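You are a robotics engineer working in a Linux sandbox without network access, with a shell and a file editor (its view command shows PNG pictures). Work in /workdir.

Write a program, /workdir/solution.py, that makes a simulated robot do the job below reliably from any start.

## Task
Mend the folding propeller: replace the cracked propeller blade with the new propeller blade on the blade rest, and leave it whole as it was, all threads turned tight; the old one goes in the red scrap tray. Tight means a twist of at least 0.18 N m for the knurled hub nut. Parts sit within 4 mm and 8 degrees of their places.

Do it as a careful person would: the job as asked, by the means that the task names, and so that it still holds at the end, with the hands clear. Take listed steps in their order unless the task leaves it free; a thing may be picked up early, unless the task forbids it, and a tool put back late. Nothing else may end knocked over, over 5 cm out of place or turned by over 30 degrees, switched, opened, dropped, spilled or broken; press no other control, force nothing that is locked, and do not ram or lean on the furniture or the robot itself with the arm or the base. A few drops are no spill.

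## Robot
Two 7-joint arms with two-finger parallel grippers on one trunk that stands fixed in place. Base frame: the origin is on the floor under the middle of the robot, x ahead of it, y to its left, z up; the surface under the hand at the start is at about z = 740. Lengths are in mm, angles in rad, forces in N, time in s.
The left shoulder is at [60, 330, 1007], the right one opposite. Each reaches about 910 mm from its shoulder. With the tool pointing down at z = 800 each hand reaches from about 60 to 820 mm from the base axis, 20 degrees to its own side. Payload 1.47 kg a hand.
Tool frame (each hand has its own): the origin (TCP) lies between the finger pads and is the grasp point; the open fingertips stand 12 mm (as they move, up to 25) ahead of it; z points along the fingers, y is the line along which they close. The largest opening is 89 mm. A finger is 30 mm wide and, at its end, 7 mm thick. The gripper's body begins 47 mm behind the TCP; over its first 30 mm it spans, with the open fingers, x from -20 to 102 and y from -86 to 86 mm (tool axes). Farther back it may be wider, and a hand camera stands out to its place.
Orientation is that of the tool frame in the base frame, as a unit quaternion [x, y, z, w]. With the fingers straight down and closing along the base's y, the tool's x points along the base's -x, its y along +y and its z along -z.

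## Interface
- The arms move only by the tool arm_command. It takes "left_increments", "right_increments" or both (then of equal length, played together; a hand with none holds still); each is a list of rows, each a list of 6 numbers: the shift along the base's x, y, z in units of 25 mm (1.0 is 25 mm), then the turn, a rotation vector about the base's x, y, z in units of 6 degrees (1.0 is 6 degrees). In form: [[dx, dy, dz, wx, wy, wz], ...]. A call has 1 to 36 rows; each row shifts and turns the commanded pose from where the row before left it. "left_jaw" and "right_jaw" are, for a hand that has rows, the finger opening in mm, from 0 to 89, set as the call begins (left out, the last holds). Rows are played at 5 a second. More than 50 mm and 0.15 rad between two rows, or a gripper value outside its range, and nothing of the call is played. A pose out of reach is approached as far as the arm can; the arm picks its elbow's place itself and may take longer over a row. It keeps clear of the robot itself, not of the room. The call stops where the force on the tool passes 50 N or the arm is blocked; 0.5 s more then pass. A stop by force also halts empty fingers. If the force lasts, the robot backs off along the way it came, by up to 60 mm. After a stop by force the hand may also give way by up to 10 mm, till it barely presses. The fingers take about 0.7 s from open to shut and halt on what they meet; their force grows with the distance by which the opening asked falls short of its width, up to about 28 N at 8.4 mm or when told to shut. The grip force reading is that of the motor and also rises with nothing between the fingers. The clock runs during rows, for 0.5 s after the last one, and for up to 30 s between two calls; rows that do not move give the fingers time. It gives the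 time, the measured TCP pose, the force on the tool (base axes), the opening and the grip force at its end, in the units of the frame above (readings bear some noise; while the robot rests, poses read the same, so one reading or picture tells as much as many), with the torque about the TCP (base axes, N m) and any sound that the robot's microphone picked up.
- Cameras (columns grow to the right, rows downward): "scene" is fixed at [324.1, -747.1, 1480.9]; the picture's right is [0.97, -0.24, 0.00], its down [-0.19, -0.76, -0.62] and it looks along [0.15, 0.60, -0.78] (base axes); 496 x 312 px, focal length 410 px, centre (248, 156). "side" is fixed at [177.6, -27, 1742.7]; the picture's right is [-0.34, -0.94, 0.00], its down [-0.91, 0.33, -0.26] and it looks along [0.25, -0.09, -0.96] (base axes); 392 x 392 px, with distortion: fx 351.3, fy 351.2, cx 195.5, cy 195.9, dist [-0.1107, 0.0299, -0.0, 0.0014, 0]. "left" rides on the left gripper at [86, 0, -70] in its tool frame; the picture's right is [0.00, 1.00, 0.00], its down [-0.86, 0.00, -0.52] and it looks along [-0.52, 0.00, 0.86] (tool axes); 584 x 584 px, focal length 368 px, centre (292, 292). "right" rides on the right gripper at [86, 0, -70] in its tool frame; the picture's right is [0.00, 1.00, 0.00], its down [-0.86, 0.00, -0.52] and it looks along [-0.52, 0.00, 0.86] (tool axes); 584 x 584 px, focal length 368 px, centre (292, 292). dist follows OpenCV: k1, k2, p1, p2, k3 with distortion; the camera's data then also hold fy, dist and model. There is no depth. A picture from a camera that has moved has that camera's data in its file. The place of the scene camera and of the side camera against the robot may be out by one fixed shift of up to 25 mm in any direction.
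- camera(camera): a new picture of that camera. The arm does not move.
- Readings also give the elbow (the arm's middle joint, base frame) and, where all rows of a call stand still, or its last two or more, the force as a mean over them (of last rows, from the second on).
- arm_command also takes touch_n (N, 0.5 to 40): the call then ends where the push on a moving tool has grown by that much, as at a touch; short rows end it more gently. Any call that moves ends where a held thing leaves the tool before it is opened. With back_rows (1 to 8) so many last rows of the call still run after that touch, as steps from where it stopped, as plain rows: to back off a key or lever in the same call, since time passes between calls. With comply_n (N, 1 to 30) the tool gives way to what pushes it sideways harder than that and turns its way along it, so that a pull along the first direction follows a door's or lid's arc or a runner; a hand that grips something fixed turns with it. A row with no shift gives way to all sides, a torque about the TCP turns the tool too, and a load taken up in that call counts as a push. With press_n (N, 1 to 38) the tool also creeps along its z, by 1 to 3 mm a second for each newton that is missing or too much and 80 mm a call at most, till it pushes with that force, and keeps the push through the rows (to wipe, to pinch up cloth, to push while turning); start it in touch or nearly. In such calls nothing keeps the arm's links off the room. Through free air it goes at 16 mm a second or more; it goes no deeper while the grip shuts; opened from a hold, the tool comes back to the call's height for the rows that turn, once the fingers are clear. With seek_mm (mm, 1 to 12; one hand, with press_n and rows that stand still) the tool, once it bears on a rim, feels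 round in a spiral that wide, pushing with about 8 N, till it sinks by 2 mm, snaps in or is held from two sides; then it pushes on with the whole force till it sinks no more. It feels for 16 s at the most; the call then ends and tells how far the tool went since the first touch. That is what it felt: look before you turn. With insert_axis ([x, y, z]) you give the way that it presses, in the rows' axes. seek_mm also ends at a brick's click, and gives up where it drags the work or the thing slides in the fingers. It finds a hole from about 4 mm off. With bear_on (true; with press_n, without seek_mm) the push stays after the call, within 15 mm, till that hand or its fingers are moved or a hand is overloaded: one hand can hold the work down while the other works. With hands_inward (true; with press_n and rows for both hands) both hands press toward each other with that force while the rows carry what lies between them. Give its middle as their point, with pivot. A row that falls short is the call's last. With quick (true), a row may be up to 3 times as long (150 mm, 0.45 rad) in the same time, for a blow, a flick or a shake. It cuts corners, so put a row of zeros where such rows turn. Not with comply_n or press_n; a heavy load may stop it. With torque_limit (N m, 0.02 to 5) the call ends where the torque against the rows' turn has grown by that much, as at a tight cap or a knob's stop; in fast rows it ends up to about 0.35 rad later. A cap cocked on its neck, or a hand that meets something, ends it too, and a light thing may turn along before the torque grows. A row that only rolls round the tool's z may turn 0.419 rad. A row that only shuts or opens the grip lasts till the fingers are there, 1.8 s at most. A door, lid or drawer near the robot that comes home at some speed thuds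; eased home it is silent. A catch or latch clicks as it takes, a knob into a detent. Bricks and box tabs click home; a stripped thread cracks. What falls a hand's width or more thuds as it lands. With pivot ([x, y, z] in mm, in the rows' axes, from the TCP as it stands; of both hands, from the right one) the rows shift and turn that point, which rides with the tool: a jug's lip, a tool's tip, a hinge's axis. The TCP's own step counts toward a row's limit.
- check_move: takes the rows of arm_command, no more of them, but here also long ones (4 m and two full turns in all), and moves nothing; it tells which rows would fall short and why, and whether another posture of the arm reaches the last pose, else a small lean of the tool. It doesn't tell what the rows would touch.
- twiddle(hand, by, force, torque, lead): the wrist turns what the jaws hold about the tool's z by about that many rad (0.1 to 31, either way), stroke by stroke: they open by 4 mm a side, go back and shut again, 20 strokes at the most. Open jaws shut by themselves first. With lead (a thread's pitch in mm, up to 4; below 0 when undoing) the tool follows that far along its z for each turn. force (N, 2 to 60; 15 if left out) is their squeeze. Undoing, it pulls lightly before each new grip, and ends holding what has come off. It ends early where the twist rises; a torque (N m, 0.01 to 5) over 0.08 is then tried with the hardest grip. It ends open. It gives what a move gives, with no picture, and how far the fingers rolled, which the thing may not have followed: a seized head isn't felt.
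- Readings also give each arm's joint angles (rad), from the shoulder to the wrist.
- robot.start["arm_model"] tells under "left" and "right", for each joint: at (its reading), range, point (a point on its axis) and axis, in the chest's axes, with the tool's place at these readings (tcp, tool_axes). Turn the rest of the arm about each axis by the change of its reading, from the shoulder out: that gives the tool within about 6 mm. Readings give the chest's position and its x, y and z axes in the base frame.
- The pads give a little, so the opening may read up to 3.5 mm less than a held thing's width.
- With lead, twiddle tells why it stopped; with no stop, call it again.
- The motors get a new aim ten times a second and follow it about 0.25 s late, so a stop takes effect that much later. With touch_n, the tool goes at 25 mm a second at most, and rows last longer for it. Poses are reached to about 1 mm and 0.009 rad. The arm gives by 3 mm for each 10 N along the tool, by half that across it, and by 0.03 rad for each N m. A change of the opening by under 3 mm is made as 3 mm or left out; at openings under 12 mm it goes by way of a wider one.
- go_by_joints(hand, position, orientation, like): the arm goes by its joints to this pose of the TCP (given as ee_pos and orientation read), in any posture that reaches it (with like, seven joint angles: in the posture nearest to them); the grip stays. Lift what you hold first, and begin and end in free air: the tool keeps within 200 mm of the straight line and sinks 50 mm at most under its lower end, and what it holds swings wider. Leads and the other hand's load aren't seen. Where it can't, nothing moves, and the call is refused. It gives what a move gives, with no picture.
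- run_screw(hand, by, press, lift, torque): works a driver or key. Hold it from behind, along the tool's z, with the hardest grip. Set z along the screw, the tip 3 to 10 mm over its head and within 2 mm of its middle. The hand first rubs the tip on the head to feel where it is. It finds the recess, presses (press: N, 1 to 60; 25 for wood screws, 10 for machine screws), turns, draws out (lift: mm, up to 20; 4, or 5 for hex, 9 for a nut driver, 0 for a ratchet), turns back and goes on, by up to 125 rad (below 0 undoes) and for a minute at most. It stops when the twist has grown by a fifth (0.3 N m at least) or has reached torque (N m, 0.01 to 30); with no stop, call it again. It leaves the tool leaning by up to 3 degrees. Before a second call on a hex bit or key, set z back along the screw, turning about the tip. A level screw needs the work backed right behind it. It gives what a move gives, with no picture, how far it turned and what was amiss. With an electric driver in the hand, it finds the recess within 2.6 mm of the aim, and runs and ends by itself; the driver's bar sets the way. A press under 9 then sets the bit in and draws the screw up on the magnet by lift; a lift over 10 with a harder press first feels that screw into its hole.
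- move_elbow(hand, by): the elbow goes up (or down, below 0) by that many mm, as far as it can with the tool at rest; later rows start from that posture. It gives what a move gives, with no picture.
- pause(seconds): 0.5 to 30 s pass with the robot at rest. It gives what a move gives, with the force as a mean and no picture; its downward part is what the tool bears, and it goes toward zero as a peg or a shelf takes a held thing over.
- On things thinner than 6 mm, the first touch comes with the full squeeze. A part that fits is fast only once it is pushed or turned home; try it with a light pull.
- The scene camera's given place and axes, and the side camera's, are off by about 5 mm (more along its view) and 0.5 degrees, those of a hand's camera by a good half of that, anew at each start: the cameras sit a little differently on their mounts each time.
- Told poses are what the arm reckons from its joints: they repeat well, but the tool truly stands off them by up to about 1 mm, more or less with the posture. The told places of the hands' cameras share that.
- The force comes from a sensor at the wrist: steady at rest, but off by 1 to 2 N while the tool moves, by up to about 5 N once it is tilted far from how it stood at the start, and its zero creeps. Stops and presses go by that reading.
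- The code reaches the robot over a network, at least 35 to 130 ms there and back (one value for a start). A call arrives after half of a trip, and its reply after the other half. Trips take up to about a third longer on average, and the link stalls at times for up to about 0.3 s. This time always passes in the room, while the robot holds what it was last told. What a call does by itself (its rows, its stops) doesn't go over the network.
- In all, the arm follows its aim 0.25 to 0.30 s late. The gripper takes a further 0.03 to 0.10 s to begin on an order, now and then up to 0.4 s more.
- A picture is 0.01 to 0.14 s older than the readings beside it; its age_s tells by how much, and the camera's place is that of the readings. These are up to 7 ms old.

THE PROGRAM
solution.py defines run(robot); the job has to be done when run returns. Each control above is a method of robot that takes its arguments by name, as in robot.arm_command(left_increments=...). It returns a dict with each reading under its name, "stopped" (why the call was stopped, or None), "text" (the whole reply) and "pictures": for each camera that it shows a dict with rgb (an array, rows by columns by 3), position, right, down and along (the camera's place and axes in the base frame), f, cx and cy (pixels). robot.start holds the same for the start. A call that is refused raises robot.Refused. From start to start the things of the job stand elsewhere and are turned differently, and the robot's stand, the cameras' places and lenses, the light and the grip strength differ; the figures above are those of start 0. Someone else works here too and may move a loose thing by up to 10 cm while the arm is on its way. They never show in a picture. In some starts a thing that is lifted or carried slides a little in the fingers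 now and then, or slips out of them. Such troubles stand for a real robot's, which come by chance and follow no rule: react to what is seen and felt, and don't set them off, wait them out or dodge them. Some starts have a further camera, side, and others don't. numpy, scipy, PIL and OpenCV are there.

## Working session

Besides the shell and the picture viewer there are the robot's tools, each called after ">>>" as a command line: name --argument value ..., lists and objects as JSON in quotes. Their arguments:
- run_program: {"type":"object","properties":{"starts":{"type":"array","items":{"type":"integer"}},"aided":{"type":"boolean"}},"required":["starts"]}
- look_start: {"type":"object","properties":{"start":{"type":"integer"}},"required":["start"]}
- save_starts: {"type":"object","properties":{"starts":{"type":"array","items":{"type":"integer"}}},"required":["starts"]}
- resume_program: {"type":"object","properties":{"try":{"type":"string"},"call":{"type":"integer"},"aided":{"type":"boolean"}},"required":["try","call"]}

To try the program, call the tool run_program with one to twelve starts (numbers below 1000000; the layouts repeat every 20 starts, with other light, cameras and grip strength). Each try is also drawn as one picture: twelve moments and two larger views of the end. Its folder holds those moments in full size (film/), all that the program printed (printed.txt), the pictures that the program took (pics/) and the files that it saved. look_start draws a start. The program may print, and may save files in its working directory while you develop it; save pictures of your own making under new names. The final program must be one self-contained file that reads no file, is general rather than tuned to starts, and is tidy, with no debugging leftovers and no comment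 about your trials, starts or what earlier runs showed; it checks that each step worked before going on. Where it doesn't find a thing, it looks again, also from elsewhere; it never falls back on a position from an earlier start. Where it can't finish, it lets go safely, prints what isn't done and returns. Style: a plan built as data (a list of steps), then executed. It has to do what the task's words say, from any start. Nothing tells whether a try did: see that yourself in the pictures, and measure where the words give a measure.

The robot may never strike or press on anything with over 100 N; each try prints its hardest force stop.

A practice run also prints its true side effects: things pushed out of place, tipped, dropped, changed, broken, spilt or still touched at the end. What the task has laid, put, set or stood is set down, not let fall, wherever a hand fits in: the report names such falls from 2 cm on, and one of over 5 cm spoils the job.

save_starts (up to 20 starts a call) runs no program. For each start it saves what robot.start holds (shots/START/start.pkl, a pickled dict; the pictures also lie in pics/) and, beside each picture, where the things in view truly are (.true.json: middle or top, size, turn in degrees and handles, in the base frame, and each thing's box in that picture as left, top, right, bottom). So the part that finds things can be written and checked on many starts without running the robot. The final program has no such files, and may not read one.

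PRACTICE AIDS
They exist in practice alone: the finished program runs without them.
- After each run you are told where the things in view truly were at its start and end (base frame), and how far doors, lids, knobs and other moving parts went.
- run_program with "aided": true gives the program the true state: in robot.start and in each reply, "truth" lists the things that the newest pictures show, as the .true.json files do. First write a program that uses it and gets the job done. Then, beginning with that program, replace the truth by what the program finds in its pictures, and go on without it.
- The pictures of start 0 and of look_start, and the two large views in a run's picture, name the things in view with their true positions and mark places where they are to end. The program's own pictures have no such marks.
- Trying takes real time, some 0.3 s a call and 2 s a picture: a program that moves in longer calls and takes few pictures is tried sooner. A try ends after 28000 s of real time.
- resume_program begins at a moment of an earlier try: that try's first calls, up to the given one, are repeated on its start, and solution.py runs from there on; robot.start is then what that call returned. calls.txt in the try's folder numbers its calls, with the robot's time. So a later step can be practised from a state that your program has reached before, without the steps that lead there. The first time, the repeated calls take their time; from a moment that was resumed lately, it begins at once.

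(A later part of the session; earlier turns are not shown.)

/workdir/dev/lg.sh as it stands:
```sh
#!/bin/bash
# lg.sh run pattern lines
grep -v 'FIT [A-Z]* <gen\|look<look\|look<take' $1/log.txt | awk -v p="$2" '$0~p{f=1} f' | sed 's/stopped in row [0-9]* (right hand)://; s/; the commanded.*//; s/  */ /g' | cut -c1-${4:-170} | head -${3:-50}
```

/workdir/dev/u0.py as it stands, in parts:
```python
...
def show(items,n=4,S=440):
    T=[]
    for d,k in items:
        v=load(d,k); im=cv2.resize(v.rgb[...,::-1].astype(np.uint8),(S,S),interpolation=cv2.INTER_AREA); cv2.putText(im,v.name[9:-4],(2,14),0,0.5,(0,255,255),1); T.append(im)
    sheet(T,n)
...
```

>>> run_program --starts '[89,90,91,92,93,94,95,96,98,99,120,121]'

```text
start 89: the program ran to its end; ended at 799 s after 238 calls; force stops 0; side effects: none; picture: runs/028_start89/film.png
truly, at the start (base frame, mm): motor stand middle [484.0, -220.0, 795.0], turned -91.0 degrees; propeller blade middle [346.0, -145.0, 749.0], turned 116.0 degrees; propeller blade middle [486.0, -114.0, 804.0], turned 89.0 degrees; blade clamp middle [484.0, -220.0, 817.0], turned -91.0 degrees; spinner cap middle [484.0, -220.0, 842.0], turned -91.0 degrees; cracked propeller blade middle [482.0, -327.0, 804.0], turned -91.0 degrees; red scrap tray top [321.0, 256.0, 744.0], turned -79.0 degrees; leaflet middle [717.0, -40.0, 873.0], turned -91.0 degrees; blade rest middle [333.0, -271.0, 751.0], turned -95.0 degrees; red scrap tray middle [321.0, 256.0, 755.0], turned -79.0 degrees
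truly, at the end (base frame, mm): motor stand middle [484.0, -220.0, 795.0], turned -91.0 degrees; propeller blade middle [483.0, -327.0, 804.0], turned -90.0 degrees; propeller blade middle [486.0, -114.0, 804.0], turned 89.0 degrees; blade clamp middle [484.0, -220.0, 817.0], turned -91.0 degrees; spinner cap middle [484.0, -220.0, 842.0], turned -91.0 degrees; cracked propeller blade middle [319.0, 267.0, 748.0], turned 102.0 degrees; red scrap tray top [321.0, 256.0, 744.0], turned -79.0 degrees; blade rest middle [333.0, -271.0, 751.0], turned -95.0 degrees; leaflet middle [717.0, -40.0, 873.0], turned -91.0 degrees
The propeller is mended, and the cracked blade is in the scrap tray.

start 90: the program ran to its end; ended at 2416 s after 886 calls; force stops 0; side effects: none; picture: runs/028_start90/film.png
truly, at the start (base frame, mm): motor stand middle [463.0, -144.0, 795.0], turned -105.0 degrees; propeller blade middle [286.0, -312.0, 753.0], turned -119.0 degrees; propeller blade middle [490.0, -41.0, 804.0], turned 75.0 degrees; blade clamp middle [463.0, -144.0, 817.0], turned -105.0 degrees; spinner cap middle [463.0, -144.0, 842.0], turned -105.0 degrees; cracked propeller blade middle [436.0, -247.0, 804.0], turned -105.0 degrees; red scrap tray top [289.0, 284.0, 744.0], turned -99.0 degrees; leaflet middle [739.0, -127.0, 873.0], turned -105.0 degrees; orange t-shirt middle [704.0, -509.0, 786.0], its own corners (two of the hem, then the upper outer ends) [[802.0, -552.0, 742.0], [770.0, -533.0, 741.0], [800.0, -469.0, 770.0], [800.0, -483.0, 744.0]], the middle of its top edge [645.0, -487.0, 819.0], 12% lying open; blade rest middle [283.0, -316.0, 751.0], turned -119.0 degrees; red scrap tray middle [289.0, 284.0, 755.0], turned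 -99.0 degrees
truly, at the end (base frame, mm): motor stand middle [463.0, -144.0, 795.0], turned -105.0 degrees; propeller blade middle [435.0, -247.0, 804.0], turned -105.0 degrees; propeller blade middle [489.0, -41.0, 804.0], turned 76.0 degrees; blade clamp middle [463.0, -144.0, 817.0], turned -105.0 degrees; knurled hub nut middle [463.0, -144.0, 831.0], turned -131.0 degrees; spinner cap middle [332.0, -2.0, 762.0], turned 27.0 degrees; cracked propeller blade middle [279.0, 278.0, 748.0], turned 89.0 degrees; red scrap tray top [289.0, 284.0, 744.0], turned -99.0 degrees; red scrap tray middle [289.0, 284.0, 755.0], turned -99.0 degrees; blade rest middle [283.0, -316.0, 751.0], turned -119.0 degrees
While trying to pull off the spinner cap: the spinner cap slipped out of the fingers.
While trying to pull off the spinner cap: the spinner cap is nowhere to be seen.
While trying to pull off the spinner cap: the spinner cap is nowhere to be seen.
While trying to pull off the spinner cap: the spinner cap is nowhere to be seen.
While trying to pull off the spinner cap: the spinner cap is nowhere to be seen.
While trying to pull off the spinner cap: the spinner cap is nowhere to be seen.
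While trying to put the cracked blade in the scrap tray: the cracked blade slipped out of the fingers.
While trying to snap the spinner cap back on: the spinner cap is nowhere to be seen.
While trying to snap the spinner cap back on: the spinner cap is nowhere to be seen.
While trying to snap the spinner cap back on: the spinner cap is nowhere to be seen.
While trying to snap the spinner cap back on: the spinner cap is nowhere to be seen.
While trying to snap the spinner cap back on: the spinner cap is nowhere to be seen.
While trying to snap the spinner cap back on: the spinner cap is nowhere to be seen.
While trying to snap the spinner cap back on: the spinner cap is not to be made out in the fingers.
While trying to snap the spinner cap back on: the spinner cap is nowhere to be seen.
Not done: snap the spinner cap back on.

start 91: the program ran to its end; ended at 767 s after 226 calls; force stops 0; side effects: none; picture: runs/028_start91/film.png
truly, at the start (base frame, mm): motor stand middle [450.0, -56.0, 795.0], turned -38.0 degrees; propeller blade middle [311.0, -319.0, 753.0], turned -94.0 degrees; propeller blade middle [366.0, 9.0, 804.0], turned 142.0 degrees; blade clamp middle [450.0, -56.0, 817.0], turned -38.0 degrees; spinner cap middle [450.0, -56.0, 842.0], turned -38.0 degrees; cracked propeller blade middle [534.0, -121.0, 804.0], turned -38.0 degrees; red scrap tray top [338.0, 233.0, 744.0], turned -101.0 degrees; red scrap tray middle [338.0, 233.0, 755.0], turned -101.0 degrees; blade rest middle [311.0, -324.0, 751.0], turned -95.0 degrees; leaflet middle [808.0, -79.0, 873.0], turned -93.0 degrees
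truly, at the end (base frame, mm): motor stand middle [450.0, -56.0, 795.0], turned -38.0 degrees; propeller blade middle [534.0, -120.0, 804.0], turned -37.0 degrees; propeller blade middle [365.0, 9.0, 804.0], turned 143.0 degrees; blade clamp middle [450.0, -56.0, 817.0], turned -38.0 degrees; spinner cap middle [450.0, -56.0, 842.0], turned -38.0 degrees; cracked propeller blade middle [329.0, 246.0, 748.0], turned 87.0 degrees; red scrap tray top [338.0, 233.0, 744.0], turned -101.0 degrees; leaflet middle [808.0, -79.0, 873.0], turned -93.0 degrees; blade rest middle [310.0, -325.0, 751.0], turned -95.0 degrees; red scrap tray middle [338.0, 233.0, 755.0], turned -101.0 degrees
The propeller is mended, and the cracked blade is in the scrap tray.

start 92: the program ran to its end; ended at 752 s after 222 calls; force stops 0; side effects: none; picture: runs/028_start92/film.png
truly, at the start (base frame, mm): motor stand middle [510.0, -262.0, 795.0], turned -81.0 degrees; propeller blade middle [371.0, -368.0, 753.0], turned -97.0 degrees; propeller blade middle [494.0, -157.0, 804.0], turned 99.0 degrees; blade clamp middle [510.0, -262.0, 817.0], turned -81.0 degrees; spinner cap middle [510.0, -262.0, 842.0], turned -81.0 degrees; cracked propeller blade middle [525.0, -367.0, 804.0], turned -81.0 degrees; red scrap tray top [332.0, 150.0, 744.0], turned -101.0 degrees; blade rest middle [370.0, -373.0, 751.0], turned -98.0 degrees; red scrap tray middle [332.0, 150.0, 755.0], turned -101.0 degrees; leaflet middle [752.0, -235.0, 873.0], turned -90.0 degrees; orange t-shirt middle [754.0, -608.0, 786.0], its own corners (two of the hem, then the upper outer ends) [[852.0, -651.0, 742.0], [820.0, -633.0, 741.0], [851.0, -569.0, 770.0], [850.0, -583.0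, 744.0]], the middle of its top edge [695.0, -587.0, 819.0], 12% lying open
truly, at the end (base frame, mm): motor stand middle [509.0, -262.0, 795.0], turned -81.0 degrees; propeller blade middle [526.0, -367.0, 804.0], turned -81.0 degrees; propeller blade middle [494.0, -157.0, 804.0], turned 98.0 degrees; blade clamp middle [510.0, -262.0, 817.0], turned -82.0 degrees; spinner cap middle [509.0, -262.0, 842.0], turned -82.0 degrees; cracked propeller blade middle [332.0, 149.0, 748.0], turned -101.0 degrees; red scrap tray top [332.0, 150.0, 744.0], turned -101.0 degrees; leaflet middle [752.0, -235.0, 873.0], turned -90.0 degrees; blade rest middle [370.0, -373.0, 751.0], turned -98.0 degrees
truly, parts that move: brown carton right bottom flap turns from 90 (shut) to 0 (open) degrees: -0 at the start, -0 to -0 on the way, -0 at the end; brown carton back bottom flap turns from 90 (shut) to 0 (open) degrees: 0 at the start, 0 to 0 on the way, 0 at the end; brown carton left bottom flap turns from 90 (shut) to 0 (open) degrees: 0 at the start, 0 to 0 on the way, 0 at the end; brown carton front bottom flap turns from 90 (shut) to 0 (open) degrees: 0 at the start, 0 to 0 on the way, 0 at the end
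While trying to undo the hub nut: the hub nut slipped out of the fingers.
The propeller is mended, and the cracked blade is in the scrap tray.

start 93: the program ran to its end; ended at 803 s after 245 calls; force stops 0; side effects: none; picture: runs/028_start93/film.png
truly, at the start (base frame, mm): motor stand middle [425.0, -21.0, 795.0], turned -92.0 degrees; propeller blade middle [244.0, -334.0, 750.0], turned -121.0 degrees; propeller blade middle [428.0, 86.0, 804.0], turned 88.0 degrees; blade clamp middle [425.0, -21.0, 817.0], turned -92.0 degrees; spinner cap middle [425.0, -21.0, 842.0], turned -92.0 degrees; cracked propeller blade middle [422.0, -127.0, 804.0], turned -92.0 degrees; red scrap tray top [284.0, 134.0, 744.0], turned -87.0 degrees; red scrap tray middle [284.0, 134.0, 755.0], turned -87.0 degrees; leaflet middle [739.0, -193.0, 873.0], turned -85.0 degrees; chequered cloth middle [738.0, 169.0, 768.0], its own corners [[625.0, 227.0, 747.0], [640.0, 149.0, 743.0], [801.0, 46.0, 749.0], [891.0, 163.0, 756.0]], 20% lying open; top plate middle [532.0, 495.0, 764.0], turned -90.0 degrees; blade rest middle [268.0, -425.0, 751.0], turned -95.0 degrees
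truly, at the end (base frame, mm): motor stand middle [425.0, -21.0, 795.0], turned -92.0 degrees; propeller blade middle [423.0, -127.0, 804.0], turned -91.0 degrees; propeller blade middle [429.0, 85.0, 804.0], turned 88.0 degrees; blade clamp middle [425.0, -21.0, 817.0], turned -92.0 degrees; spinner cap middle [425.0, -21.0, 842.0], turned -92.0 degrees; cracked propeller blade middle [284.0, 133.0, 748.0], turned -87.0 degrees; red scrap tray top [284.0, 134.0, 744.0], turned -87.0 degrees; red scrap tray middle [284.0, 134.0, 755.0], turned -87.0 degrees; leaflet middle [739.0, -193.0, 873.0], turned -85.0 degrees; chequered cloth middle [738.0, 169.0, 768.0], its own corners [[625.0, 227.0, 747.0], [640.0, 149.0, 743.0], [801.0, 46.0, 749.0], [891.0, 163.0, 756.0]], 20% lying open
The propeller is mended, and the cracked blade is in the scrap tray.

start 94: the program ran to its end; ended at 1035 s after 399 calls; force stops 0; side effects: fp clamp is still touched; picture: runs/028_start94/film.png
truly, at the start (base frame, mm): motor stand middle [464.0, -1.0, 795.0], turned -71.0 degrees; propeller blade middle [455.0, -322.0, 753.0], turned -70.0 degrees; propeller blade middle [431.0, 100.0, 804.0], turned 108.0 degrees; blade clamp middle [464.0, -1.0, 817.0], turned -71.0 degrees; spinner cap middle [464.0, -1.0, 842.0], turned -71.0 degrees; cracked propeller blade middle [498.0, -102.0, 804.0], turned -72.0 degrees; red scrap tray top [440.0, 228.0, 744.0], turned -90.0 degrees; red scrap tray middle [440.0, 228.0, 755.0], turned -90.0 degrees; blade rest middle [456.0, -327.0, 751.0], turned -70.0 degrees; top plate middle [682.0, 595.0, 764.0], turned -90.0 degrees
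truly, at the end (base frame, mm): motor stand middle [464.0, -1.0, 795.0], turned -72.0 degrees; propeller blade middle [455.0, -322.0, 753.0], turned -70.0 degrees; propeller blade middle [431.0, 100.0, 800.0], turned 108.0 degrees; blade clamp middle [399.0, -157.0, 748.0], turned 48.0 degrees; knurled hub nut middle [688.0, -72.0, 747.0], turned -13.0 degrees; spinner cap middle [640.0, 37.0, 763.0], turned -72.0 degrees; cracked propeller blade middle [498.0, -102.0, 800.0], turned -71.0 degrees; red scrap tray top [440.0, 228.0, 744.0], turned -90.0 degrees; blade rest middle [456.0, -327.0, 751.0], turned -70.0 degrees; red scrap tray middle [440.0, 228.0, 755.0], turned -90.0 degrees
While trying to lift off the blade clamp: the blade clamp slipped out of the fingers.
While trying to lift off the blade clamp: the blade clamp does not stay where it is put.
While trying to lift off the blade clamp: the blade clamp does not stay where it is put.
While trying to lift off the blade clamp: the blade clamp does not stay where it is put.
While trying to lift off the blade clamp: the blade clamp slipped out of the fingers.
While trying to lift off the blade clamp: something lies where the blade clamp was to go.
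While trying to lift off the blade clamp: there is no room on the table for the blade clamp.
While trying to lift off the blade clamp: there is no room on the table for the blade clamp.
While trying to take the hand clear: there is no room on the table for the blade clamp.
While trying to take the hand clear: there is no room on the table for the blade clamp.
While trying to take the hand clear: there is no room on the table for the blade clamp.
While trying to take the hand clear: there is no room on the table for the blade clamp.
While trying to take the hand clear: there is no room on the table for the blade clamp.
While trying to take the hand clear: there is no room on the table for the blade clamp.
While trying to take the hand clear: there is no room on the table for the blade clamp.
While trying to take the hand clear: there is no room on the table for the blade clamp.
Not done: lift off the blade clamp; make room over the scrap tray; put the cracked blade in the scrap tray; put the new blade on its pin; set the new blade straight; set the other blade straight; put the blade clamp back; put the hub nut back and tighten it; snap the spinner cap back on.

start 95: the program ran to its end; ended at 785 s after 226 calls; force stops 0; side effects: none; picture: runs/028_start95/film.png
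truly, at the start (base frame, mm): motor stand middle [507.0, -107.0, 795.0], turned -83.0 degrees; propeller blade middle [277.0, -327.0, 753.0], turned -74.0 degrees; propeller blade middle [494.0, -1.0, 804.0], turned 96.0 degrees; blade clamp middle [506.0, -107.0, 817.0], turned -83.0 degrees; spinner cap middle [507.0, -107.0, 842.0], turned -83.0 degrees; cracked propeller blade middle [519.0, -213.0, 804.0], turned -84.0 degrees; red scrap tray top [284.0, 202.0, 744.0], turned -74.0 degrees; red scrap tray middle [284.0, 202.0, 755.0], turned -74.0 degrees; blade rest middle [278.0, -333.0, 751.0], turned -75.0 degrees; leaflet middle [734.0, -148.0, 873.0], turned -77.0 degrees; chequered cloth middle [738.0, 269.0, 768.0], its own corners [[625.0, 327.0, 747.0], [640.0, 249.0, 743.0], [801.0, 146.0, 749.0], [891.0, 263.0, 756.0]], 20% lying open
truly, at the end (base frame, mm): motor stand middle [507.0, -107.0, 795.0], turned -84.0 degrees; propeller blade middle [520.0, -213.0, 804.0], turned -83.0 degrees; propeller blade middle [495.0, -2.0, 804.0], turned 96.0 degrees; blade clamp middle [506.0, -107.0, 817.0], turned -84.0 degrees; spinner cap middle [507.0, -107.0, 842.0], turned -83.0 degrees; cracked propeller blade middle [285.0, 201.0, 748.0], turned -75.0 degrees; red scrap tray top [284.0, 202.0, 744.0], turned -74.0 degrees; leaflet middle [734.0, -148.0, 873.0], turned -77.0 degrees; blade rest middle [278.0, -332.0, 751.0], turned -75.0 degrees
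The propeller is mended, and the cracked blade is in the scrap tray.

start 96: the program ran to its end; ended at 801 s after 243 calls; force stops 0; side effects: none; picture: runs/028_start96/film.png
truly, at the start (base frame, mm): motor stand middle [301.0, -32.0, 795.0], turned -86.0 degrees; propeller blade middle [306.0, -333.0, 753.0], turned -55.0 degrees; propeller blade middle [293.0, 74.0, 804.0], turned 94.0 degrees; blade clamp middle [301.0, -32.0, 817.0], turned -86.0 degrees; spinner cap middle [301.0, -32.0, 842.0], turned -86.0 degrees; cracked propeller blade middle [309.0, -138.0, 804.0], turned -86.0 degrees; red scrap tray top [272.0, 200.0, 744.0], turned -87.0 degrees; red scrap tray middle [272.0, 200.0, 755.0], turned -87.0 degrees; blade rest middle [308.0, -338.0, 751.0], turned -56.0 degrees; leaflet middle [691.0, -152.0, 873.0], turned -95.0 degrees; chequered cloth middle [738.0, 269.0, 768.0], its own corners [[625.0, 327.0, 747.0], [640.0, 249.0, 743.0], [801.0, 146.0, 749.0], [891.0, 263.0, 756.0]], 20% lying open
truly, at the end (base frame, mm): motor stand middle [301.0, -32.0, 795.0], turned -86.0 degrees; propeller blade middle [308.0, -138.0, 804.0], turned -86.0 degrees; propeller blade middle [293.0, 74.0, 804.0], turned 94.0 degrees; blade clamp middle [301.0, -32.0, 817.0], turned -86.0 degrees; spinner cap middle [301.0, -32.0, 842.0], turned -67.0 degrees; cracked propeller blade middle [263.0, 188.0, 748.0], turned -95.0 degrees; red scrap tray top [272.0, 200.0, 744.0], turned -87.0 degrees; red scrap tray middle [272.0, 200.0, 755.0], turned -87.0 degrees; blade rest middle [309.0, -337.0, 751.0], turned -56.0 degrees; leaflet middle [691.0, -152.0, 873.0], turned -95.0 degrees
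While trying to put the hub nut back and tighten it: the fingers did not close on the hub nut.
While trying to snap the spinner cap back on: the spinner cap slipped out of the fingers.
The propeller is mended, and the cracked blade is in the scrap tray.

start 98: the program ran to its end; ended at 752 s after 222 calls; force stops 0; side effects: none; picture: runs/028_start98/film.png
truly, at the start (base frame, mm): motor stand middle [439.0, -259.0, 795.0], turned -127.0 degrees; propeller blade middle [260.0, -317.0, 753.0], turned -96.0 degrees; propeller blade middle [504.0, -175.0, 804.0], turned 53.0 degrees; blade clamp middle [439.0, -259.0, 817.0], turned -127.0 degrees; spinner cap middle [439.0, -259.0, 842.0], turned -127.0 degrees; cracked propeller blade middle [375.0, -344.0, 804.0], turned -127.0 degrees; red scrap tray top [284.0, 216.0, 744.0], turned -96.0 degrees; leaflet middle [724.0, -109.0, 873.0], turned -93.0 degrees; blade rest middle [259.0, -323.0, 751.0], turned -96.0 degrees; red scrap tray middle [284.0, 216.0, 755.0], turned -96.0 degrees
truly, at the end (base frame, mm): motor stand middle [439.0, -260.0, 795.0], turned -127.0 degrees; propeller blade middle [375.0, -345.0, 804.0], turned -127.0 degrees; propeller blade middle [503.0, -175.0, 804.0], turned 53.0 degrees; blade clamp middle [439.0, -260.0, 817.0], turned -128.0 degrees; spinner cap middle [439.0, -260.0, 842.0], turned -127.0 degrees; cracked propeller blade middle [285.0, 214.0, 748.0], turned -95.0 degrees; red scrap tray top [284.0, 216.0, 744.0], turned -96.0 degrees; blade rest middle [259.0, -323.0, 751.0], turned -96.0 degrees; leaflet middle [724.0, -109.0, 873.0], turned -93.0 degrees
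The propeller is mended, and the cracked blade is in the scrap tray.

start 99: the program ran to its end; ended at 773 s after 222 calls; force stops 0; side effects: none; picture: runs/028_start99/film.png
truly, at the start (base frame, mm): motor stand middle [541.0, -138.0, 795.0], turned -84.0 degrees; propeller blade middle [470.0, -413.0, 753.0], turned -73.0 degrees; propeller blade middle [530.0, -32.0, 804.0], turned 96.0 degrees; blade clamp middle [541.0, -138.0, 817.0], turned -84.0 degrees; spinner cap middle [541.0, -138.0, 842.0], turned -84.0 degrees; cracked propeller blade middle [551.0, -244.0, 804.0], turned -84.0 degrees; red scrap tray top [436.0, 139.0, 744.0], turned -100.0 degrees; red scrap tray middle [436.0, 139.0, 755.0], turned -100.0 degrees; blade rest middle [471.0, -419.0, 751.0], turned -73.0 degrees
truly, at the end (base frame, mm): motor stand middle [541.0, -138.0, 795.0], turned -84.0 degrees; propeller blade middle [552.0, -243.0, 804.0], turned -84.0 degrees; propeller blade middle [529.0, -32.0, 804.0], turned 96.0 degrees; blade clamp middle [541.0, -137.0, 817.0], turned -84.0 degrees; spinner cap middle [541.0, -138.0, 842.0], turned -95.0 degrees; cracked propeller blade middle [435.0, 127.0, 748.0], turned -100.0 degrees; red scrap tray top [436.0, 139.0, 744.0], turned -100.0 degrees; leaflet middle [877.0, -210.0, 873.0], turned -102.0 degrees; blade rest middle [472.0, -418.0, 751.0], turned -73.0 degrees; red scrap tray middle [436.0, 139.0, 755.0], turned -100.0 degrees
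The propeller is mended, and the cracked blade is in the scrap tray.

start 120: the program ran to its end; ended at 745 s after 221 calls; force stops 0; side effects: none; picture: runs/028_start120/film.png
truly, at the start (base frame, mm): motor stand middle [456.0, -118.0, 795.0], turned -82.0 degrees; propeller blade middle [375.0, -393.0, 753.0], turned -88.0 degrees; propeller blade middle [441.0, -12.0, 804.0], turned 98.0 degrees; blade clamp middle [456.0, -118.0, 817.0], turned -82.0 degrees; spinner cap middle [456.0, -118.0, 842.0], turned -82.0 degrees; cracked propeller blade middle [470.0, -224.0, 804.0], turned -82.0 degrees; red scrap tray top [395.0, 152.0, 744.0], turned -78.0 degrees; blade rest middle [375.0, -398.0, 751.0], turned -88.0 degrees; red scrap tray middle [395.0, 152.0, 755.0], turned -78.0 degrees; leaflet middle [780.0, -247.0, 873.0], turned -90.0 degrees
truly, at the end (base frame, mm): motor stand middle [453.0, -119.0, 795.0], turned -82.0 degrees; propeller blade middle [468.0, -225.0, 804.0], turned -82.0 degrees; propeller blade middle [439.0, -14.0, 804.0], turned 97.0 degrees; blade clamp middle [453.0, -120.0, 817.0], turned -82.0 degrees; spinner cap middle [453.0, -119.0, 842.0], turned -76.0 degrees; cracked propeller blade middle [386.0, 159.0, 748.0], turned -82.0 degrees; red scrap tray top [395.0, 152.0, 744.0], turned -78.0 degrees; red scrap tray middle [395.0, 152.0, 755.0], turned -78.0 degrees; leaflet middle [780.0, -247.0, 873.0], turned -90.0 degrees; blade rest middle [376.0, -398.0, 751.0], turned -89.0 degrees
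The propeller is mended, and the cracked blade is in the scrap tray.

start 121: the program ran to its end; ended at 809 s after 245 calls; force stops 0; side effects: none; picture: runs/028_start121/film.png
truly, at the start (base frame, mm): motor stand middle [540.0, -175.0, 795.0], turned -70.0 degrees; propeller blade middle [334.0, -400.0, 751.0], turned -89.0 degrees; propeller blade middle [504.0, -75.0, 804.0], turned 110.0 degrees; blade clamp middle [540.0, -175.0, 817.0], turned -70.0 degrees; spinner cap middle [540.0, -175.0, 842.0], turned -70.0 degrees; cracked propeller blade middle [576.0, -275.0, 804.0], turned -70.0 degrees; red scrap tray top [316.0, 225.0, 744.0], turned -85.0 degrees; red scrap tray middle [316.0, 225.0, 755.0], turned -85.0 degrees; blade rest middle [369.0, -362.0, 751.0], turned -103.0 degrees
truly, at the end (base frame, mm): motor stand middle [540.0, -175.0, 795.0], turned -70.0 degrees; propeller blade middle [577.0, -275.0, 804.0], turned -69.0 degrees; propeller blade middle [504.0, -75.0, 804.0], turned 110.0 degrees; blade clamp middle [540.0, -174.0, 817.0], turned -71.0 degrees; spinner cap middle [540.0, -175.0, 842.0], turned -70.0 degrees; cracked propeller blade middle [318.0, 213.0, 748.0], turned -85.0 degrees; red scrap tray top [316.0, 225.0, 744.0], turned -85.0 degrees; leaflet middle [756.0, -106.0, 873.0], turned -91.0 degrees; blade rest middle [367.0, -362.0, 751.0], turned -101.0 degrees
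While trying to put the hub nut back and tighten it: the hub nut slipped out of the fingers.
The propeller is mended, and the cracked blade is in the scrap tray.
```

```bash
cd /workdir && dev/lg.sh runs/028_start94 'clamp slipped' 400 150 | grep 'FIT CLAMP\|PRINT\|GRIP' | head -14; dev/lg.sh runs/028_start90 'cap slipped' 900 150 | grep 'FIT CAP\|PRINT\|GRIP' | head -12; dev/lg.sh runs/028_start96 'did not close' 1; grep -B9 'did not close' runs/028_start96/log.txt | cut -c1-200
```

```text
PRINT While trying to lift off the blade clamp: the blade clamp slipped out of the fingers.
 FIT CLAMP fitted pic21 s=0.62 col=1.00 X=[ 685.7 -271. 744.6 -1.6 0.4 129.2] d=[-0.2 0.1 4.6 -1.6 0.4 -0.8]
 FIT CLAMP fitted pic21 s=0.62 col=1.00 X=[ 685.7 -271. 744.7 -1.3 0.4 129.1] d=[ -2.5 0.1 -10.3 -1.3 0.4 -0.9]
 FIT CLAMP fitted pic21 s=0.30 col=0.84 X=[ 692.4 -283.2 743.2 -6.7 -14.5 119.8] d=[ 2.7 0.3 3.2 -6.7 -14.5 -1. ]
 FIT CLAMP fitted pic21 s=0.26 col=0.85 X=[ 690.5 -280.7 753. -1.3 -9.7 124.6] d=[ 2.9 0.2 -2. -0.9 -9.8 4.5]
 FIT CLAMP fitted pic21 s=0.29 col=0.75 X=[ 675.9 -258.5 747. -5.1 11.9 127.4] d=[-1.9 -2. 7. -4.8 12. -2.1]
 FIT CLAMP fitted pic21 s=0.28 col=0.68 X=[ 673.5 -255.8 742.4 -3.5 8.1 129.3] d=[ 0.1 -1.9 -12.6 -3.5 8.1 -0.4]
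 FIT CLAMP fitted pic21 s=0.26 col=0.52 X=[ 700.9 -298.1 740.9 4.3 -16.6 112.3] d=[ 2.4 0.3 0.9 3.2 -16.8 -7. ]
 FIT CLAMP fitted pic21 s=0.29 col=0.52 X=[ 700.1 -295.4 752. 1.4 -0.5 124. ] d=[ 1.5 -0.9 -3. 1.4 -0.4 4. ]
 FIT CLAMP fitted pic21 s=0.62 col=1.00 X=[ 685.7 -271. 744.6 -1.6 0.4 129.2] d=[-0.8 0.9 4.6 -1.6 0.4 -0.8]
 FIT CLAMP fitted pic21 s=0.61 col=1.00 X=[ 685.6 -271.1 745.1 -1.8 1.9 128.8] d=[ 2.3 -3.3 -9.9 -1.8 1.9 -1.1]
 FIT CLAMP fitted pic21 s=0.30 col=0.84 X=[ 692.4 -283. 742.7 -7.2 -12.9 119.7] d=[ 2.1 0.8 2.7 -7.3 -12.8 -1.1]
 FIT CLAMP fitted pic21 s=0.30 col=0.82 X=[ 693.8 -285.1 744.2 -4. -21.9 119.9] d=[ 2.7 -3.1 -10.8 -4. -21.9 -0.8]
 FIT CLAMP fitted pic21 s=0.29 col=0.70 X=[ 674.9 -256.2 741.9 -0.3 14.4 124.1] d=[-0.5 1. 1.9 0.5 14.4 -5.8]
PRINT While trying to pull off the spinner cap: the spinner cap slipped out of the fingers.
 FIT CAP fitted pic15 s=0.47 col=1.00 X=[ 163.6 -109.5 748. 0.7 3.1 0. ] d=[-1.1 -1.1 8. 0.7 3.1 0. ]
 FIT CAP fitted pic15 s=0.62 col=0.99 X=[ 163.6 -110.6 752.3 -10. 7.1 -0.6] d=[ -7.9 -5.6 -2.7 -10. 7.1 0. ]
 FIT CAP fitted pic15 s=0.50 col=0.99 X=[ 164.8 -108.8 748.8 4.2 -6.3 -0.2] d=[10.5 1.7 8.8 4.1 -6.3 0. ]
 FIT CAP fitted pic15 s=0.49 col=0.99 X=[ 164.5 -109.8 749.8 -2.5 -4.9 0.1] d=[ 3. -2.8 -5.2 -2.5 -4.9 0. ]
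 FIT CAP fitted pic15 s=0.40 col=1.00 X=[ 166.6 -112.6 735.3 -7.9 -1.9 0.1] d=[-8.6 -2.1 -4.7 -7.9 -1.9 0. ]
 FIT CAP fitted pic15 s=0.26 col=1.00 X=[ 179.5 -112.9 753.1 -16.8 -7.7 1.1] d=[ -2. -5.9 -1.9 -16.7 -7.8 0. ]
 FIT CAP fitted pic15 s=0.40 col=1.00 X=[ 165.4 -114.5 734.6 -12.6 3.4 -0.4] d=[ -1.3 4.4 -5.4 -12.6 3.4 0. ]
 FIT CAP fitted pic15 s=0.32 col=0.85 X=[ 169. -111.7 746.8 6.4 10.9 0.6] d=[-4.5 3.3 -8.2 6.4 10.9 0. ]
 FIT CAP fitted pic15 s=0.40 col=1.00 X=[ 158.9 -109. 733.8 1.2 17.3 0.2] d=[-6.6 2.2 -6.2 1.1 17.3 0. ]
 FIT CAP fitted pic15 s=0.61 col=0.99 X=[ 164.1 -108.3 752.1 10.6 6.4 0.6] d=[-8.2 6.2 -2.9 10.5 6.5 0. ]
 FIT CAP fitted pic15 s=0.52 col=0.99 X=[ 164.8 -108.8 749. 4.2 -6.5 -0.2] d=[ 9.6 0.2 9. 4.1 -6.5 0. ]
PRINT While trying to put the hub nut back and tighten it: the fingers did not close on the hub nut.
157 move<travel<look_from<look_closely           t=489 [509.4 -95.5 914.5  -0.2   0.1   4.4] F=[-0.6, -0.8, 0.1] w=41.9 j3=1.5 j7=-125  
158 feel<travel<look_from<look_closely           t=494 [509.  -95.2 821.9  -0.2   0.1   4.4] F=[-0.2, -0.8, 0.4] w=41.9 j3=1.3 j7=-121  
159 look<look_from<look_closely<find             t=494 [509.  -95.2 821.9  -0.2   0.1   4.4] F=[-0.2, -0.8, 0.4] w=41.9 j3=1.3 j7=-121  
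    PIC 36
    FIT NUT look_closely pic36 s=0.90 col=1.00 X=[509.8 -95.5 739.6   0.4   0.7   4.4] d=[ 0.2 -0.5 -0.  -0.1  0.1  0. ]
160 move<travel<reach_for<take                   t=495 [509.1 -95.3 822.1  -0.2   0.1   4.4] F=[-0.1, -0.8, 0.5] w=41.9 j3=1.3 j7=-121  
161 feel<reach_for<take<bring                    t=498 [509.2 -95.5 766.5  -0.2   0.1   4.4] F=[-0.1, -1.0, 0.1] w=41.9 j3=1.2 j7=-118  
162 set_opening<take<bring<tighten               t=500 [509.8 -95.4 766.7   0.2  -0.2   4.7] F=[-0.1, -1.0, 0.1] w=0.0 j3=1.2 j7=-118  
163 set_opening<let_go<take<bring                t=502 [509.8 -95.4 766.7   0.2  -0.2   4.7] F=[0.0, -1.1, -0.1] w=41.6 j3=1.2 j7=-118  
PRINT While trying to put the hub nut back and tighten it: the fingers did not close on the hub nut.
```

```bash
cd /workdir && grep 'look_closely pic' runs/028_start94/log.txt | tail -22 | head -6 | cut -c1-150;  grep 'CAP look_closely pic\|CAP measure_grip' runs/028_start90/log.txt | cut -c1-150; cat > /tmp/t.py <<'E'
exec(open('/workdir/dev/u0.py').read().split("if __name__")[0])
show([('runs/028_start94',k) for k in (21,22,23,24)]+[('runs/028_start90',k) for k in (15,16,17,18)],4,400)
E
python /tmp/t.py
```

```text
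    FIT CLAMP look_closely pic27 s=0.63 col=1.00 X=[ 591.3 -348.9  745.4   -0.3    0.1 -161.6] d=[ 0.6  1.2  5.4 -0.3  0.1 -0.3]
    FIT CLAMP look_closely pic29 s=0.68 col=1.00 X=[ 436.9 -553.   746.3    0.1    0.4  168.6] d=[-0.4  0.5  6.3  0.1  0.4 -0.1]
    FIT CLAMP look_closely pic31 s=0.66 col=1.00 X=[ 424.4 -649.1  746.2   -0.     0.4  168.6] d=[-0.2 -0.   6.2 -0.   0.4  0.1]
    FIT CLAMP look_closely pic32 s=0.66 col=1.00 X=[ 424.7 -649.3  746.4    0.6    0.7  168.7] d=[-0.3  0.1  0.2  0.6  0.3  0.1]
    FIT CLAMP look_closely pic34 s=0.65 col=1.00 X=[ 460.2 -709.6  745.    -0.2   -0.7  -71.7] d=[ 0.5 -1.4  5.  -0.2 -0.7  0.1]
    FIT CLAMP look_closely pic36 s=0.65 col=1.00 X=[ 483.5 -612.1  745.4    0.     0.3  -11.1] d=[-0.6 -0.2  5.4  0.   0.3  0.4]
    FIT CAP look_closely pic13 s=0.94 col=1.00 X=[ 461.9 -145.1  819.    -0.3   -1.7 -104.8] d=[ 0.1  0.2  1.  -0.3 -1.7  0. ]
    FIT CAP measure_grip pic14 s=0.85 col=0.97 X=[ 461.1 -144.6  886.5   -0.2    2.1 -105. ] d=[-0.1 -1.  -0.9 -0.5  2.  -0. ]
    FIT CAP look_closely pic17 s=0.49 col=1.00 X=[ 164.4 -110.   753.6    4.4   -7.1  179.4] d=[-0.6 -0.3  1.2 -5.9  0.2 -0. ]
    FIT CAP look_closely pic18 s=0.51 col=1.00 X=[ 163.7 -109.4  752.5   -6.1   -8.4 -179. ] d=[-0.1  1.1  0.4  5.   0.5  0. ]
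    FIT CAP look_closely pic23 s=0.44 col=1.00 X=[ 158.1 -108.4  748.6   -8.   -31.1 -177.4] d=[ 1.4  1.4 10.1  3.4 -1.1 -0. ]
    FIT CAP look_closely pic24 s=0.49 col=1.00 X=[ 163.6 -109.8  749.9    2.4   -2.4  179.6] d=[ 0.2  0.2 -0.5 -2.9 -0.1  0. ]
    FIT CAP look_closely pic39 s=0.46 col=1.00 X=[ 159.1 -107.9  748.8   -8.6  -30.3 -177.8] d=[ 0.6  1.  10.   1.9 -0.9  0. ]
    FIT CAP look_closely pic40 s=0.61 col=0.99 X=[ 162.4 -111.5  739.3   -6.1    2.1   -0.5] d=[ -1.2  -0.6 -12.2   0.3  -0.7   0. ]
    FIT CAP look_closely pic41 s=0.59 col=0.97 X=[ 158.6 -111.8  732.2   -4.6    1.8   -0.5] d=[-3.5  0.5 -7.3  1.5 -0.3  0. ]
    FIT CAP look_closely pic46 s=0.15 col=1.00 X=[ 615.1 -486.2  772.2   -6.4   27.7 -179.7] d=[-3.7 -0.2  0.5 -0.1  0.   0. ]
    FIT CAP look_closely pic51 s=0.57 col=1.00 X=[ 163.5 -111.   738.1   -6.     0.7   -0.4] d=[ 1.2  0.6 -1.1  0.1 -1.4 -0. ]
    FIT CAP look_closely pic54 s=0.59 col=1.00 X=[ 162.4 -112.1  736.9   -8.7    6.8   -0.7] d=[  1.    0.6 -15.5   1.4  -1.9   0. ]
    FIT CAP look_closely pic55 s=0.51 col=1.00 X=[ 158.6 -106.1  747.8   12.7    5.9    0.6] d=[-4.9  0.4 -5.1  0.9 -0.6  0. ]
    FIT CAP look_closely pic60 s=0.52 col=0.96 X=[ 165.4 -113.2  721.1  -10.9   30.8   -2.7] d=[20.1  1.6 -7.7  0.4 -1.6 -0. ]
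    FIT CAP look_closely pic61 s=0.62 col=1.00 X=[ 162.4 -111.2  738.5   -6.3    2.8   -0.1] d=[ -0.   -0.6 -11.8  -0.   -1.3  -0. ]
    FIT CAP look_closely pic62 s=0.57 col=1.00 X=[ 163.3 -110.7  737.8   -5.9    1.3    0. ] d=[ 0.9  0.6 -0.7  0.4 -1.5  0. ]
    FIT CAP look_closely pic67 s=0.40 col=0.93 X=[ 612.9 -481.9  766.8    7.1  -26.    -1.3] d=[ 2.6  4.6 -2.5  0.1  0.7  0. ]
    FIT CAP look_closely pic72 s=0.55 col=1.00 X=[ 163.9 -110.3  737.6   -5.1    1.1    0. ] d=[ 1.5  1.  -0.7  1.2 -1.7  0. ]
    FIT CAP look_closely pic75 s=0.61 col=1.00 X=[ 162.3 -111.7  736.9   -8.6    6.6   -1. ] d=[  0.9   0.5 -15.5   1.   -2.1   0. ]
    FIT CAP look_closely pic76 s=0.53 col=1.00 X=[ 172.1 -110.6  727.2   -7.3    6.    -0.9] d=[10.8  2.5 -8.2  1.3 -0.7 -0. ]
    FIT CAP look_closely pic77 s=0.54 col=1.00 X=[ 157.  -105.4  748.7   13.7   11.1    1.9] d=[-5.7  0.8 -5.5  1.1 -0.1  0. ]
    FIT CAP look_closely pic80 s=0.26 col=1.00 X=[ 606.  -493.1  742.8   30.2  -16.4   -5.5] d=[-12.9   3.4  -3.2   0.    1.   -0. ]
    FIT CAP look_closely pic81 s=0.21 col=1.00 X=[ 617.2 -505.5  744.5   25.8  -17.7   -5.5] d=[-1.3 -3.   1.6  0.1  0.2  0. ]
    FIT CAP look_closely pic84 s=0.54 col=0.98 X=[ 166.  -114.   719.3  -11.7   30.2   -5.2] d=[ 21.    1.3 -11.4   0.2  -0.8   0. ]
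    FIT CAP look_closely pic85 s=0.63 col=0.99 X=[ 162.2 -111.3  739.    -7.8    2.8   -1. ] d=[ -1.1  -0.4 -12.7   0.   -1.4   0. ]
    FIT CAP look_closely pic86 s=0.57 col=1.00 X=[ 163.9 -110.7  737.6   -6.5    1.1   -0.7] d=[ 1.8  0.8 -1.1  1.3 -1.8 -0. ]
    FIT CAP look_closely pic95 s=0.57 col=0.99 X=[ 156.3 -109.9  739.4   -8.    -0.7   -0.5] d=[-5.9  1.3  0.3 -0.2 -3.5  0. ]
    FIT CAP look_closely pic98 s=0.48 col=1.00 X=[ 161.8 -107.4  746.5    9.2    8.7    1.3] d=[-1.9 -2.  -6.9 -3.4 -0.7 -0. ]
    FIT CAP look_closely pic99 s=0.59 col=0.99 X=[ 161.8 -110.1  738.4   -6.     4.7   -0.2] d=[ -1.2   0.9 -13.7   2.5  -1.2   0. ]
    FIT CAP look_closely pic104 s=0.53 col=0.97 X=[ 164.9 -112.9  720.7  -12.3   30.7   -5.1] d=[19.7  1.9 -9.6  0.2 -1.4  0. ]
    FIT CAP look_closely pic113 s=0.59 col=1.00 X=[ 163.7 -109.4  737.2   -6.2    1.9   -0.8] d=[ 1.6  2.2 -1.4  1.7 -0.9  0. ]
    FIT CAP look_closely pic116 s=0.54 col=0.98 X=[ 162.9 -103.7  736.3    8.6    6.6    0.9] d=[  1.2  -0.7 -15.4  -3.6  -2.    0. ]
    FIT CAP look_closely pic117 s=0.57 col=1.00 X=[ 168.8 -102.7  723.3    9.5   28.5    2.8] d=[17.8 -0.6 -5.3 -0.6  1.6  0. ]
    FIT CAP look_closely pic122 s=0.60 col=1.00 X=[ 162.3 -108.9  740.    -4.7    0.4   -0.3] d=[ -2.1  -0.4 -10.7   0.2   0.5   0. ]
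    FIT CAP look_closely pic123 s=0.61 col=1.00 X=[ 163.4 -108.8  738.4   -4.5   -0.7   -0.3] d=[ 1.2  0.3 -1.6  0.2 -1.1  0. ]
    FIT CAP look_closely pic153 s=0.59 col=1.00 X=[ 164.  -108.3  739.    -4.5   -2.    -0.2] d=[ 0.6  0.4  0.6 -0.  -1.3 -0. ]
    FIT CAP look_closely pic156 s=0.63 col=0.99 X=[ 162.2 -109.9  737.9   -8.7    5.3   -0.6] d=[ -0.1   0.5 -15.3   1.2  -2.1   0. ]
    FIT CAP look_closely pic157 s=0.56 col=1.00 X=[ 164.1 -109.6  736.1   -7.9    3.9   -0.4] d=[ 2.2  0.6 -1.5  0.7 -1.4  0. ]
    FIT CAP look_closely pic158 s=0.61 col=0.99 X=[ 161.7 -109.8  737.2   -8.8    7.4   -0.6] d=[  0.5   0.8 -16.2   1.4  -1.7  -0. ]
    FIT CAP look_closely pic159 s=0.54 col=0.99 X=[ 164.2 -109.5  734.9   -7.9    6.1   -0.4] d=[ 2.8  0.6 -1.9  0.9 -1.3 -0. ]
    FIT CAP look_closely pic164 s=0.58 col=1.00 X=[ 167.9 -101.7  723.3   10.4   30.2    3.2] d=[19.5 -1.6 -7.2 -1.3  0.8 -0. ]
    FIT CAP look_closely pic165 s=0.56 col=0.98 X=[ 159.7 -101.2  731.3    8.3   31.    -0.5] d=[ 8.5  0.5 -4.5 -1.6  0.9  0. ]
    FIT CAP look_closely pic174 s=0.53 col=1.00 X=[ 163.9 -108.5  735.3   -7.5    6.1   -0.4] d=[ 2.4  1.6 -1.5  1.2 -1.4 -0. ]
    FIT CAP look_closely pic177 s=0.61 col=1.00 X=[ 162.1 -108.8  737.2   -7.     6.3   -0.4] d=[  0.7   0.5 -14.5   1.8  -1.8  -0. ]
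    FIT CAP look_closely pic178 s=0.52 col=0.98 X=[ 164.2 -108.2  735.6   -6.3    4.7   -0.2] d=[ 2.3  0.8 -1.3  0.6 -1.6 -0. ]
    FIT CAP look_closely pic179 s=0.62 col=1.00 X=[ 162.2 -108.8  737.2   -7.7    6.8   -0.8] d=[  1.1   0.8 -15.2   1.8  -1.9  -0. ]
    FIT CAP look_closely pic180 s=0.55 col=1.00 X=[ 164.1 -108.4  735.7   -7.1    5.3   -0.6] d=[ 2.1  0.6 -1.1  0.5 -1.6  0. ]
    FIT CAP look_closely pic185 s=0.58 col=1.00 X=[167.2 -99.7 724.5  13.3  31.3   4.9] d=[19.  -1.  -5.1 -0.5  0.2  0. ]
    FIT CAP look_closely pic186 s=0.60 col=0.99 X=[ 162.1 -108.3  738.6   -6.8    3.9   -1.2] d=[ -0.6  -0.6 -12.7  -0.   -1.2  -0. ]
    FIT CAP look_closely pic187 s=0.57 col=1.00 X=[ 163.7 -108.2  737.1   -6.1    2.2   -1. ] d=[ 1.7  0.3 -1.3  0.7 -1.8  0. ]
    FIT CAP look_closely pic196 s=0.58 col=1.00 X=[ 163.4 -107.7  737.2   -6.3    2.4   -1. ] d=[ 1.4  0.8 -1.3  0.5 -1.5  0. ]
    FIT CAP look_closely pic199 s=0.45 col=0.99 X=[ 157.  -102.6  749.9   13.7    9.2    1.4] d=[-6.8  0.8 -3.7  1.3 -0.  -0. ]
    FIT CAP look_closely pic200 s=0.63 col=0.99 X=[ 161.7 -107.8  738.    -6.8    5.8   -0.2] d=[ -0.8   0.7 -14.1   2.   -1.3  -0. ]
    FIT CAP look_closely pic201 s=0.54 col=1.00 X=[ 163.8 -107.7  736.6   -6.8    3.9    0. ] d=[ 2.2  0.2 -1.2 -0.  -1.8 -0. ]
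    FIT CAP look_closely pic206 s=0.53 col=0.97 X=[ 164.7 -110.1  720.6  -11.9   30.7   -5.1] d=[19.5  1.1 -9.7 -0.1 -1.3  0. ]
    FIT CAP look_closely pic207 s=0.51 col=1.00 X=[ 160.5 -108.6  730.6   -9.6   30.2   -0.3] d=[10.6  0.2 -3.7 -0.5 -2.4  0. ]
    FIT CAP look_closely pic216 s=0.54 col=1.00 X=[ 164.1 -106.8  736.1   -5.7    4.3   -0. ] d=[ 2.6  1.2 -1.5  1.  -1.4 -0. ]
    FIT CAP look_closely pic219 s=0.62 col=0.99 X=[ 162.1 -107.8  737.3   -7.9    6.1   -0.6] d=[  0.2   0.7 -15.7   1.7  -1.6   0. ]
    FIT CAP look_closely pic220 s=0.55 col=0.99 X=[ 164.1 -107.1  736.    -6.8    4.6   -0.4] d=[ 2.2  0.8 -1.   1.1 -1.5  0. ]
    FIT CAP look_closely pic221 s=0.61 col=1.00 X=[ 161.9 -107.6  737.7   -7.5    6.3   -0.5] d=[ -0.    0.8 -15.5   2.2  -2.   -0. ]
    FIT CAP look_closely pic222 s=0.54 col=0.99 X=[ 164.  -107.2  736.    -7.4    5.    -0.3] d=[ 2.3  0.7 -1.5  0.2 -1.3  0. ]
    FIT CAP look_closely pic227 s=0.58 col=1.00 X=[167.3 -98.5 724.9  14.1  30.6   6.2] d=[18.7 -1.5 -5.8 -0.4  0.8 -0. ]
    FIT CAP look_closely pic228 s=0.63 col=1.00 X=[ 161.9 -107.2  738.8   -6.9    2.8   -0.9] d=[ -1.4  -1.  -13.   -0.4  -1.4  -0. ]
    FIT CAP look_closely pic229 s=0.56 col=1.00 X=[ 163.7 -106.9  737.3   -6.6    1.2   -0.7] d=[ 1.9  0.6 -1.4  0.2 -1.6  0. ]
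    FIT CAP look_closely pic238 s=0.57 col=1.00 X=[ 163.5 -106.5  738.    -6.4    1.5   -0.8] d=[ 1.6  0.8 -0.7  0.5 -1.3  0. ]
    FIT CAP look_closely pic241 s=0.50 col=0.92 X=[ 157.2 -105.4  753.7   13.4    9.4    1.3] d=[-6.5 -2.1  0.7  1.4 -0.4  0. ]
    FIT CAP look_closely pic242 s=0.64 col=1.00 X=[ 162.3 -106.9  737.4   -7.5    5.7   -0.1] d=[ -0.2   1.  -15.4   2.1  -1.8   0. ]
    FIT CAP look_closely pic243 s=0.53 col=0.99 X=[ 164.2 -106.4  735.7   -6.7    4.3    0.1] d=[ 2.1  0.6 -1.4  0.8 -1.4  0. ]
    FIT CAP look_closely pic248 s=0.57 col=1.00 X=[166.7 -97.7 725.1  14.9  31.1   6.9] d=[18.3 -1.5 -5.2 -0.3  0.7  0. ]
    FIT CAP look_closely pic249 s=0.59 col=0.97 X=[159.4 -96.7 731.7  13.6  32.3   1.4] d=[ 8.6  1.6 -3.9  1.3  0.9 -0. ]
    FIT CAP look_closely pic258 s=0.54 col=1.00 X=[ 163.8 -106.3  736.2   -6.8    4.2    0.1] d=[ 1.7  0.7 -1.   0.7 -1.5  0. ]
    FIT CAP look_closely pic261 s=0.51 col=1.00 X=[ 158.5 -100.6  746.5   12.7    9.2    1.3] d=[-4.6  0.7 -6.2  0.3  0.2 -0. ]
    FIT CAP look_closely pic262 s=0.63 col=1.00 X=[ 162.7 -106.3  737.6   -7.2    4.5   -0.3] d=[  0.2   0.5 -12.8   1.4  -1.   -0. ]
    FIT CAP look_closely pic263 s=0.55 col=1.00 X=[ 164.4 -105.9  736.4   -6.5    2.8   -0.1] d=[ 1.8  0.5 -1.   0.7 -1.8 -0. ]
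    FIT CAP look_closely pic268 s=0.54 col=1.00 X=[161.6 -99.9 729.3  13.7  27.4   6.5] d=[10.5 -3.  -5.2 -0.  -1.  -0. ]
    FIT CAP look_closely pic269 s=0.64 col=1.00 X=[ 161.9 -106.1  739.7   -6.7    1.7   -1.2] d=[ -2.   -1.2 -12.   -1.   -0.5   0. ]
    FIT CAP look_closely pic270 s=0.57 col=0.99 X=[ 163.3 -105.7  738.4   -5.9    0.1   -1. ] d=[ 1.4  0.6 -1.2  0.7 -1.6  0. ]
    FIT CAP look_closely pic279 s=0.61 col=0.99 X=[ 155.7 -104.6  740.1   -6.8   -0.8   -0.9] d=[-6.2  1.3  0.4 -0.2 -2.5 -0. ]
    FIT CAP measure_grip pic280 s=0.52 col=1.00 X=[ 156.4 -104.1  887.3    0.3   -2.5   -1.2] d=[ 0.8 -0.1  0.3  0.1 -2.8  0. ]
    FIT CAP measure_grip pic281 s=0.46 col=0.93 X=[ 461.3 -144.8  865.     0.5    0.6 -104.5] d=[-0.3 -0.5  0.6  0.3  0.5 -0. ]
    FIT CAP look_closely pic282 s=0.66 col=0.00 X=[330.9  -3.  737.3  -0.1  -0.8 -74.9] d=[14.9 -1.  -2.7 -0.1 -0.8 -0. ]
    FIT CAP look_closely pic285 s=0.50 col=0.57 X=[339.4  -6.4 741.9 -28.5  -5.2   1.1] d=[ 8.3  3.  -5.9 -1.2 -1.5 -0. ]
    FIT CAP look_closely pic286 s=0.50 col=0.57 X=[339.3  -6.3 742.1 -28.6  -5.6   1.3] d=[ 8.2  2.9 -5.7 -1.3 -2.   0. ]
    FIT CAP look_closely pic291 s=0.49 col=0.65 X=[324.4  -3.4 751.5 -18.2   3.2  -0.6] d=[-2.8 -2.4  3.6  0.6 -0.3 -0. ]
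    FIT CAP look_closely pic292 s=0.48 col=0.64 X=[324.4  -3.4 751.3 -18.1   3.3  -0.6] d=[-2.8 -2.4  3.4  0.7 -0.2 -0. ]
    FIT CAP look_closely pic295 s=0.53 col=0.55 X=[338.8  -6.8 743.2 -34.3  -1.7   2.6] d=[ 9.8  5.4 -5.  -0.6 -2.3 -0. ]
    FIT CAP look_closely pic296 s=0.50 col=0.53 X=[338.   -6.8 744.7 -34.4  -2.3   0.9] d=[ 8.9  4.9 -3.4 -0.2 -1.8 -0. ]
    FIT CAP look_closely pic303 s=0.45 col=0.84 X=[322.8   8.  746.6   8.1  20.6   2.1] d=[ 3.2 -1.2  5.  -0.9  0.3  0. ]
    FIT CAP look_closely pic304 s=0.45 col=0.84 X=[331.7   8.1 741.9   6.   20.4   1. ] d=[13.3 -1.7  4.6 -1.8  0.4  0. ]
```

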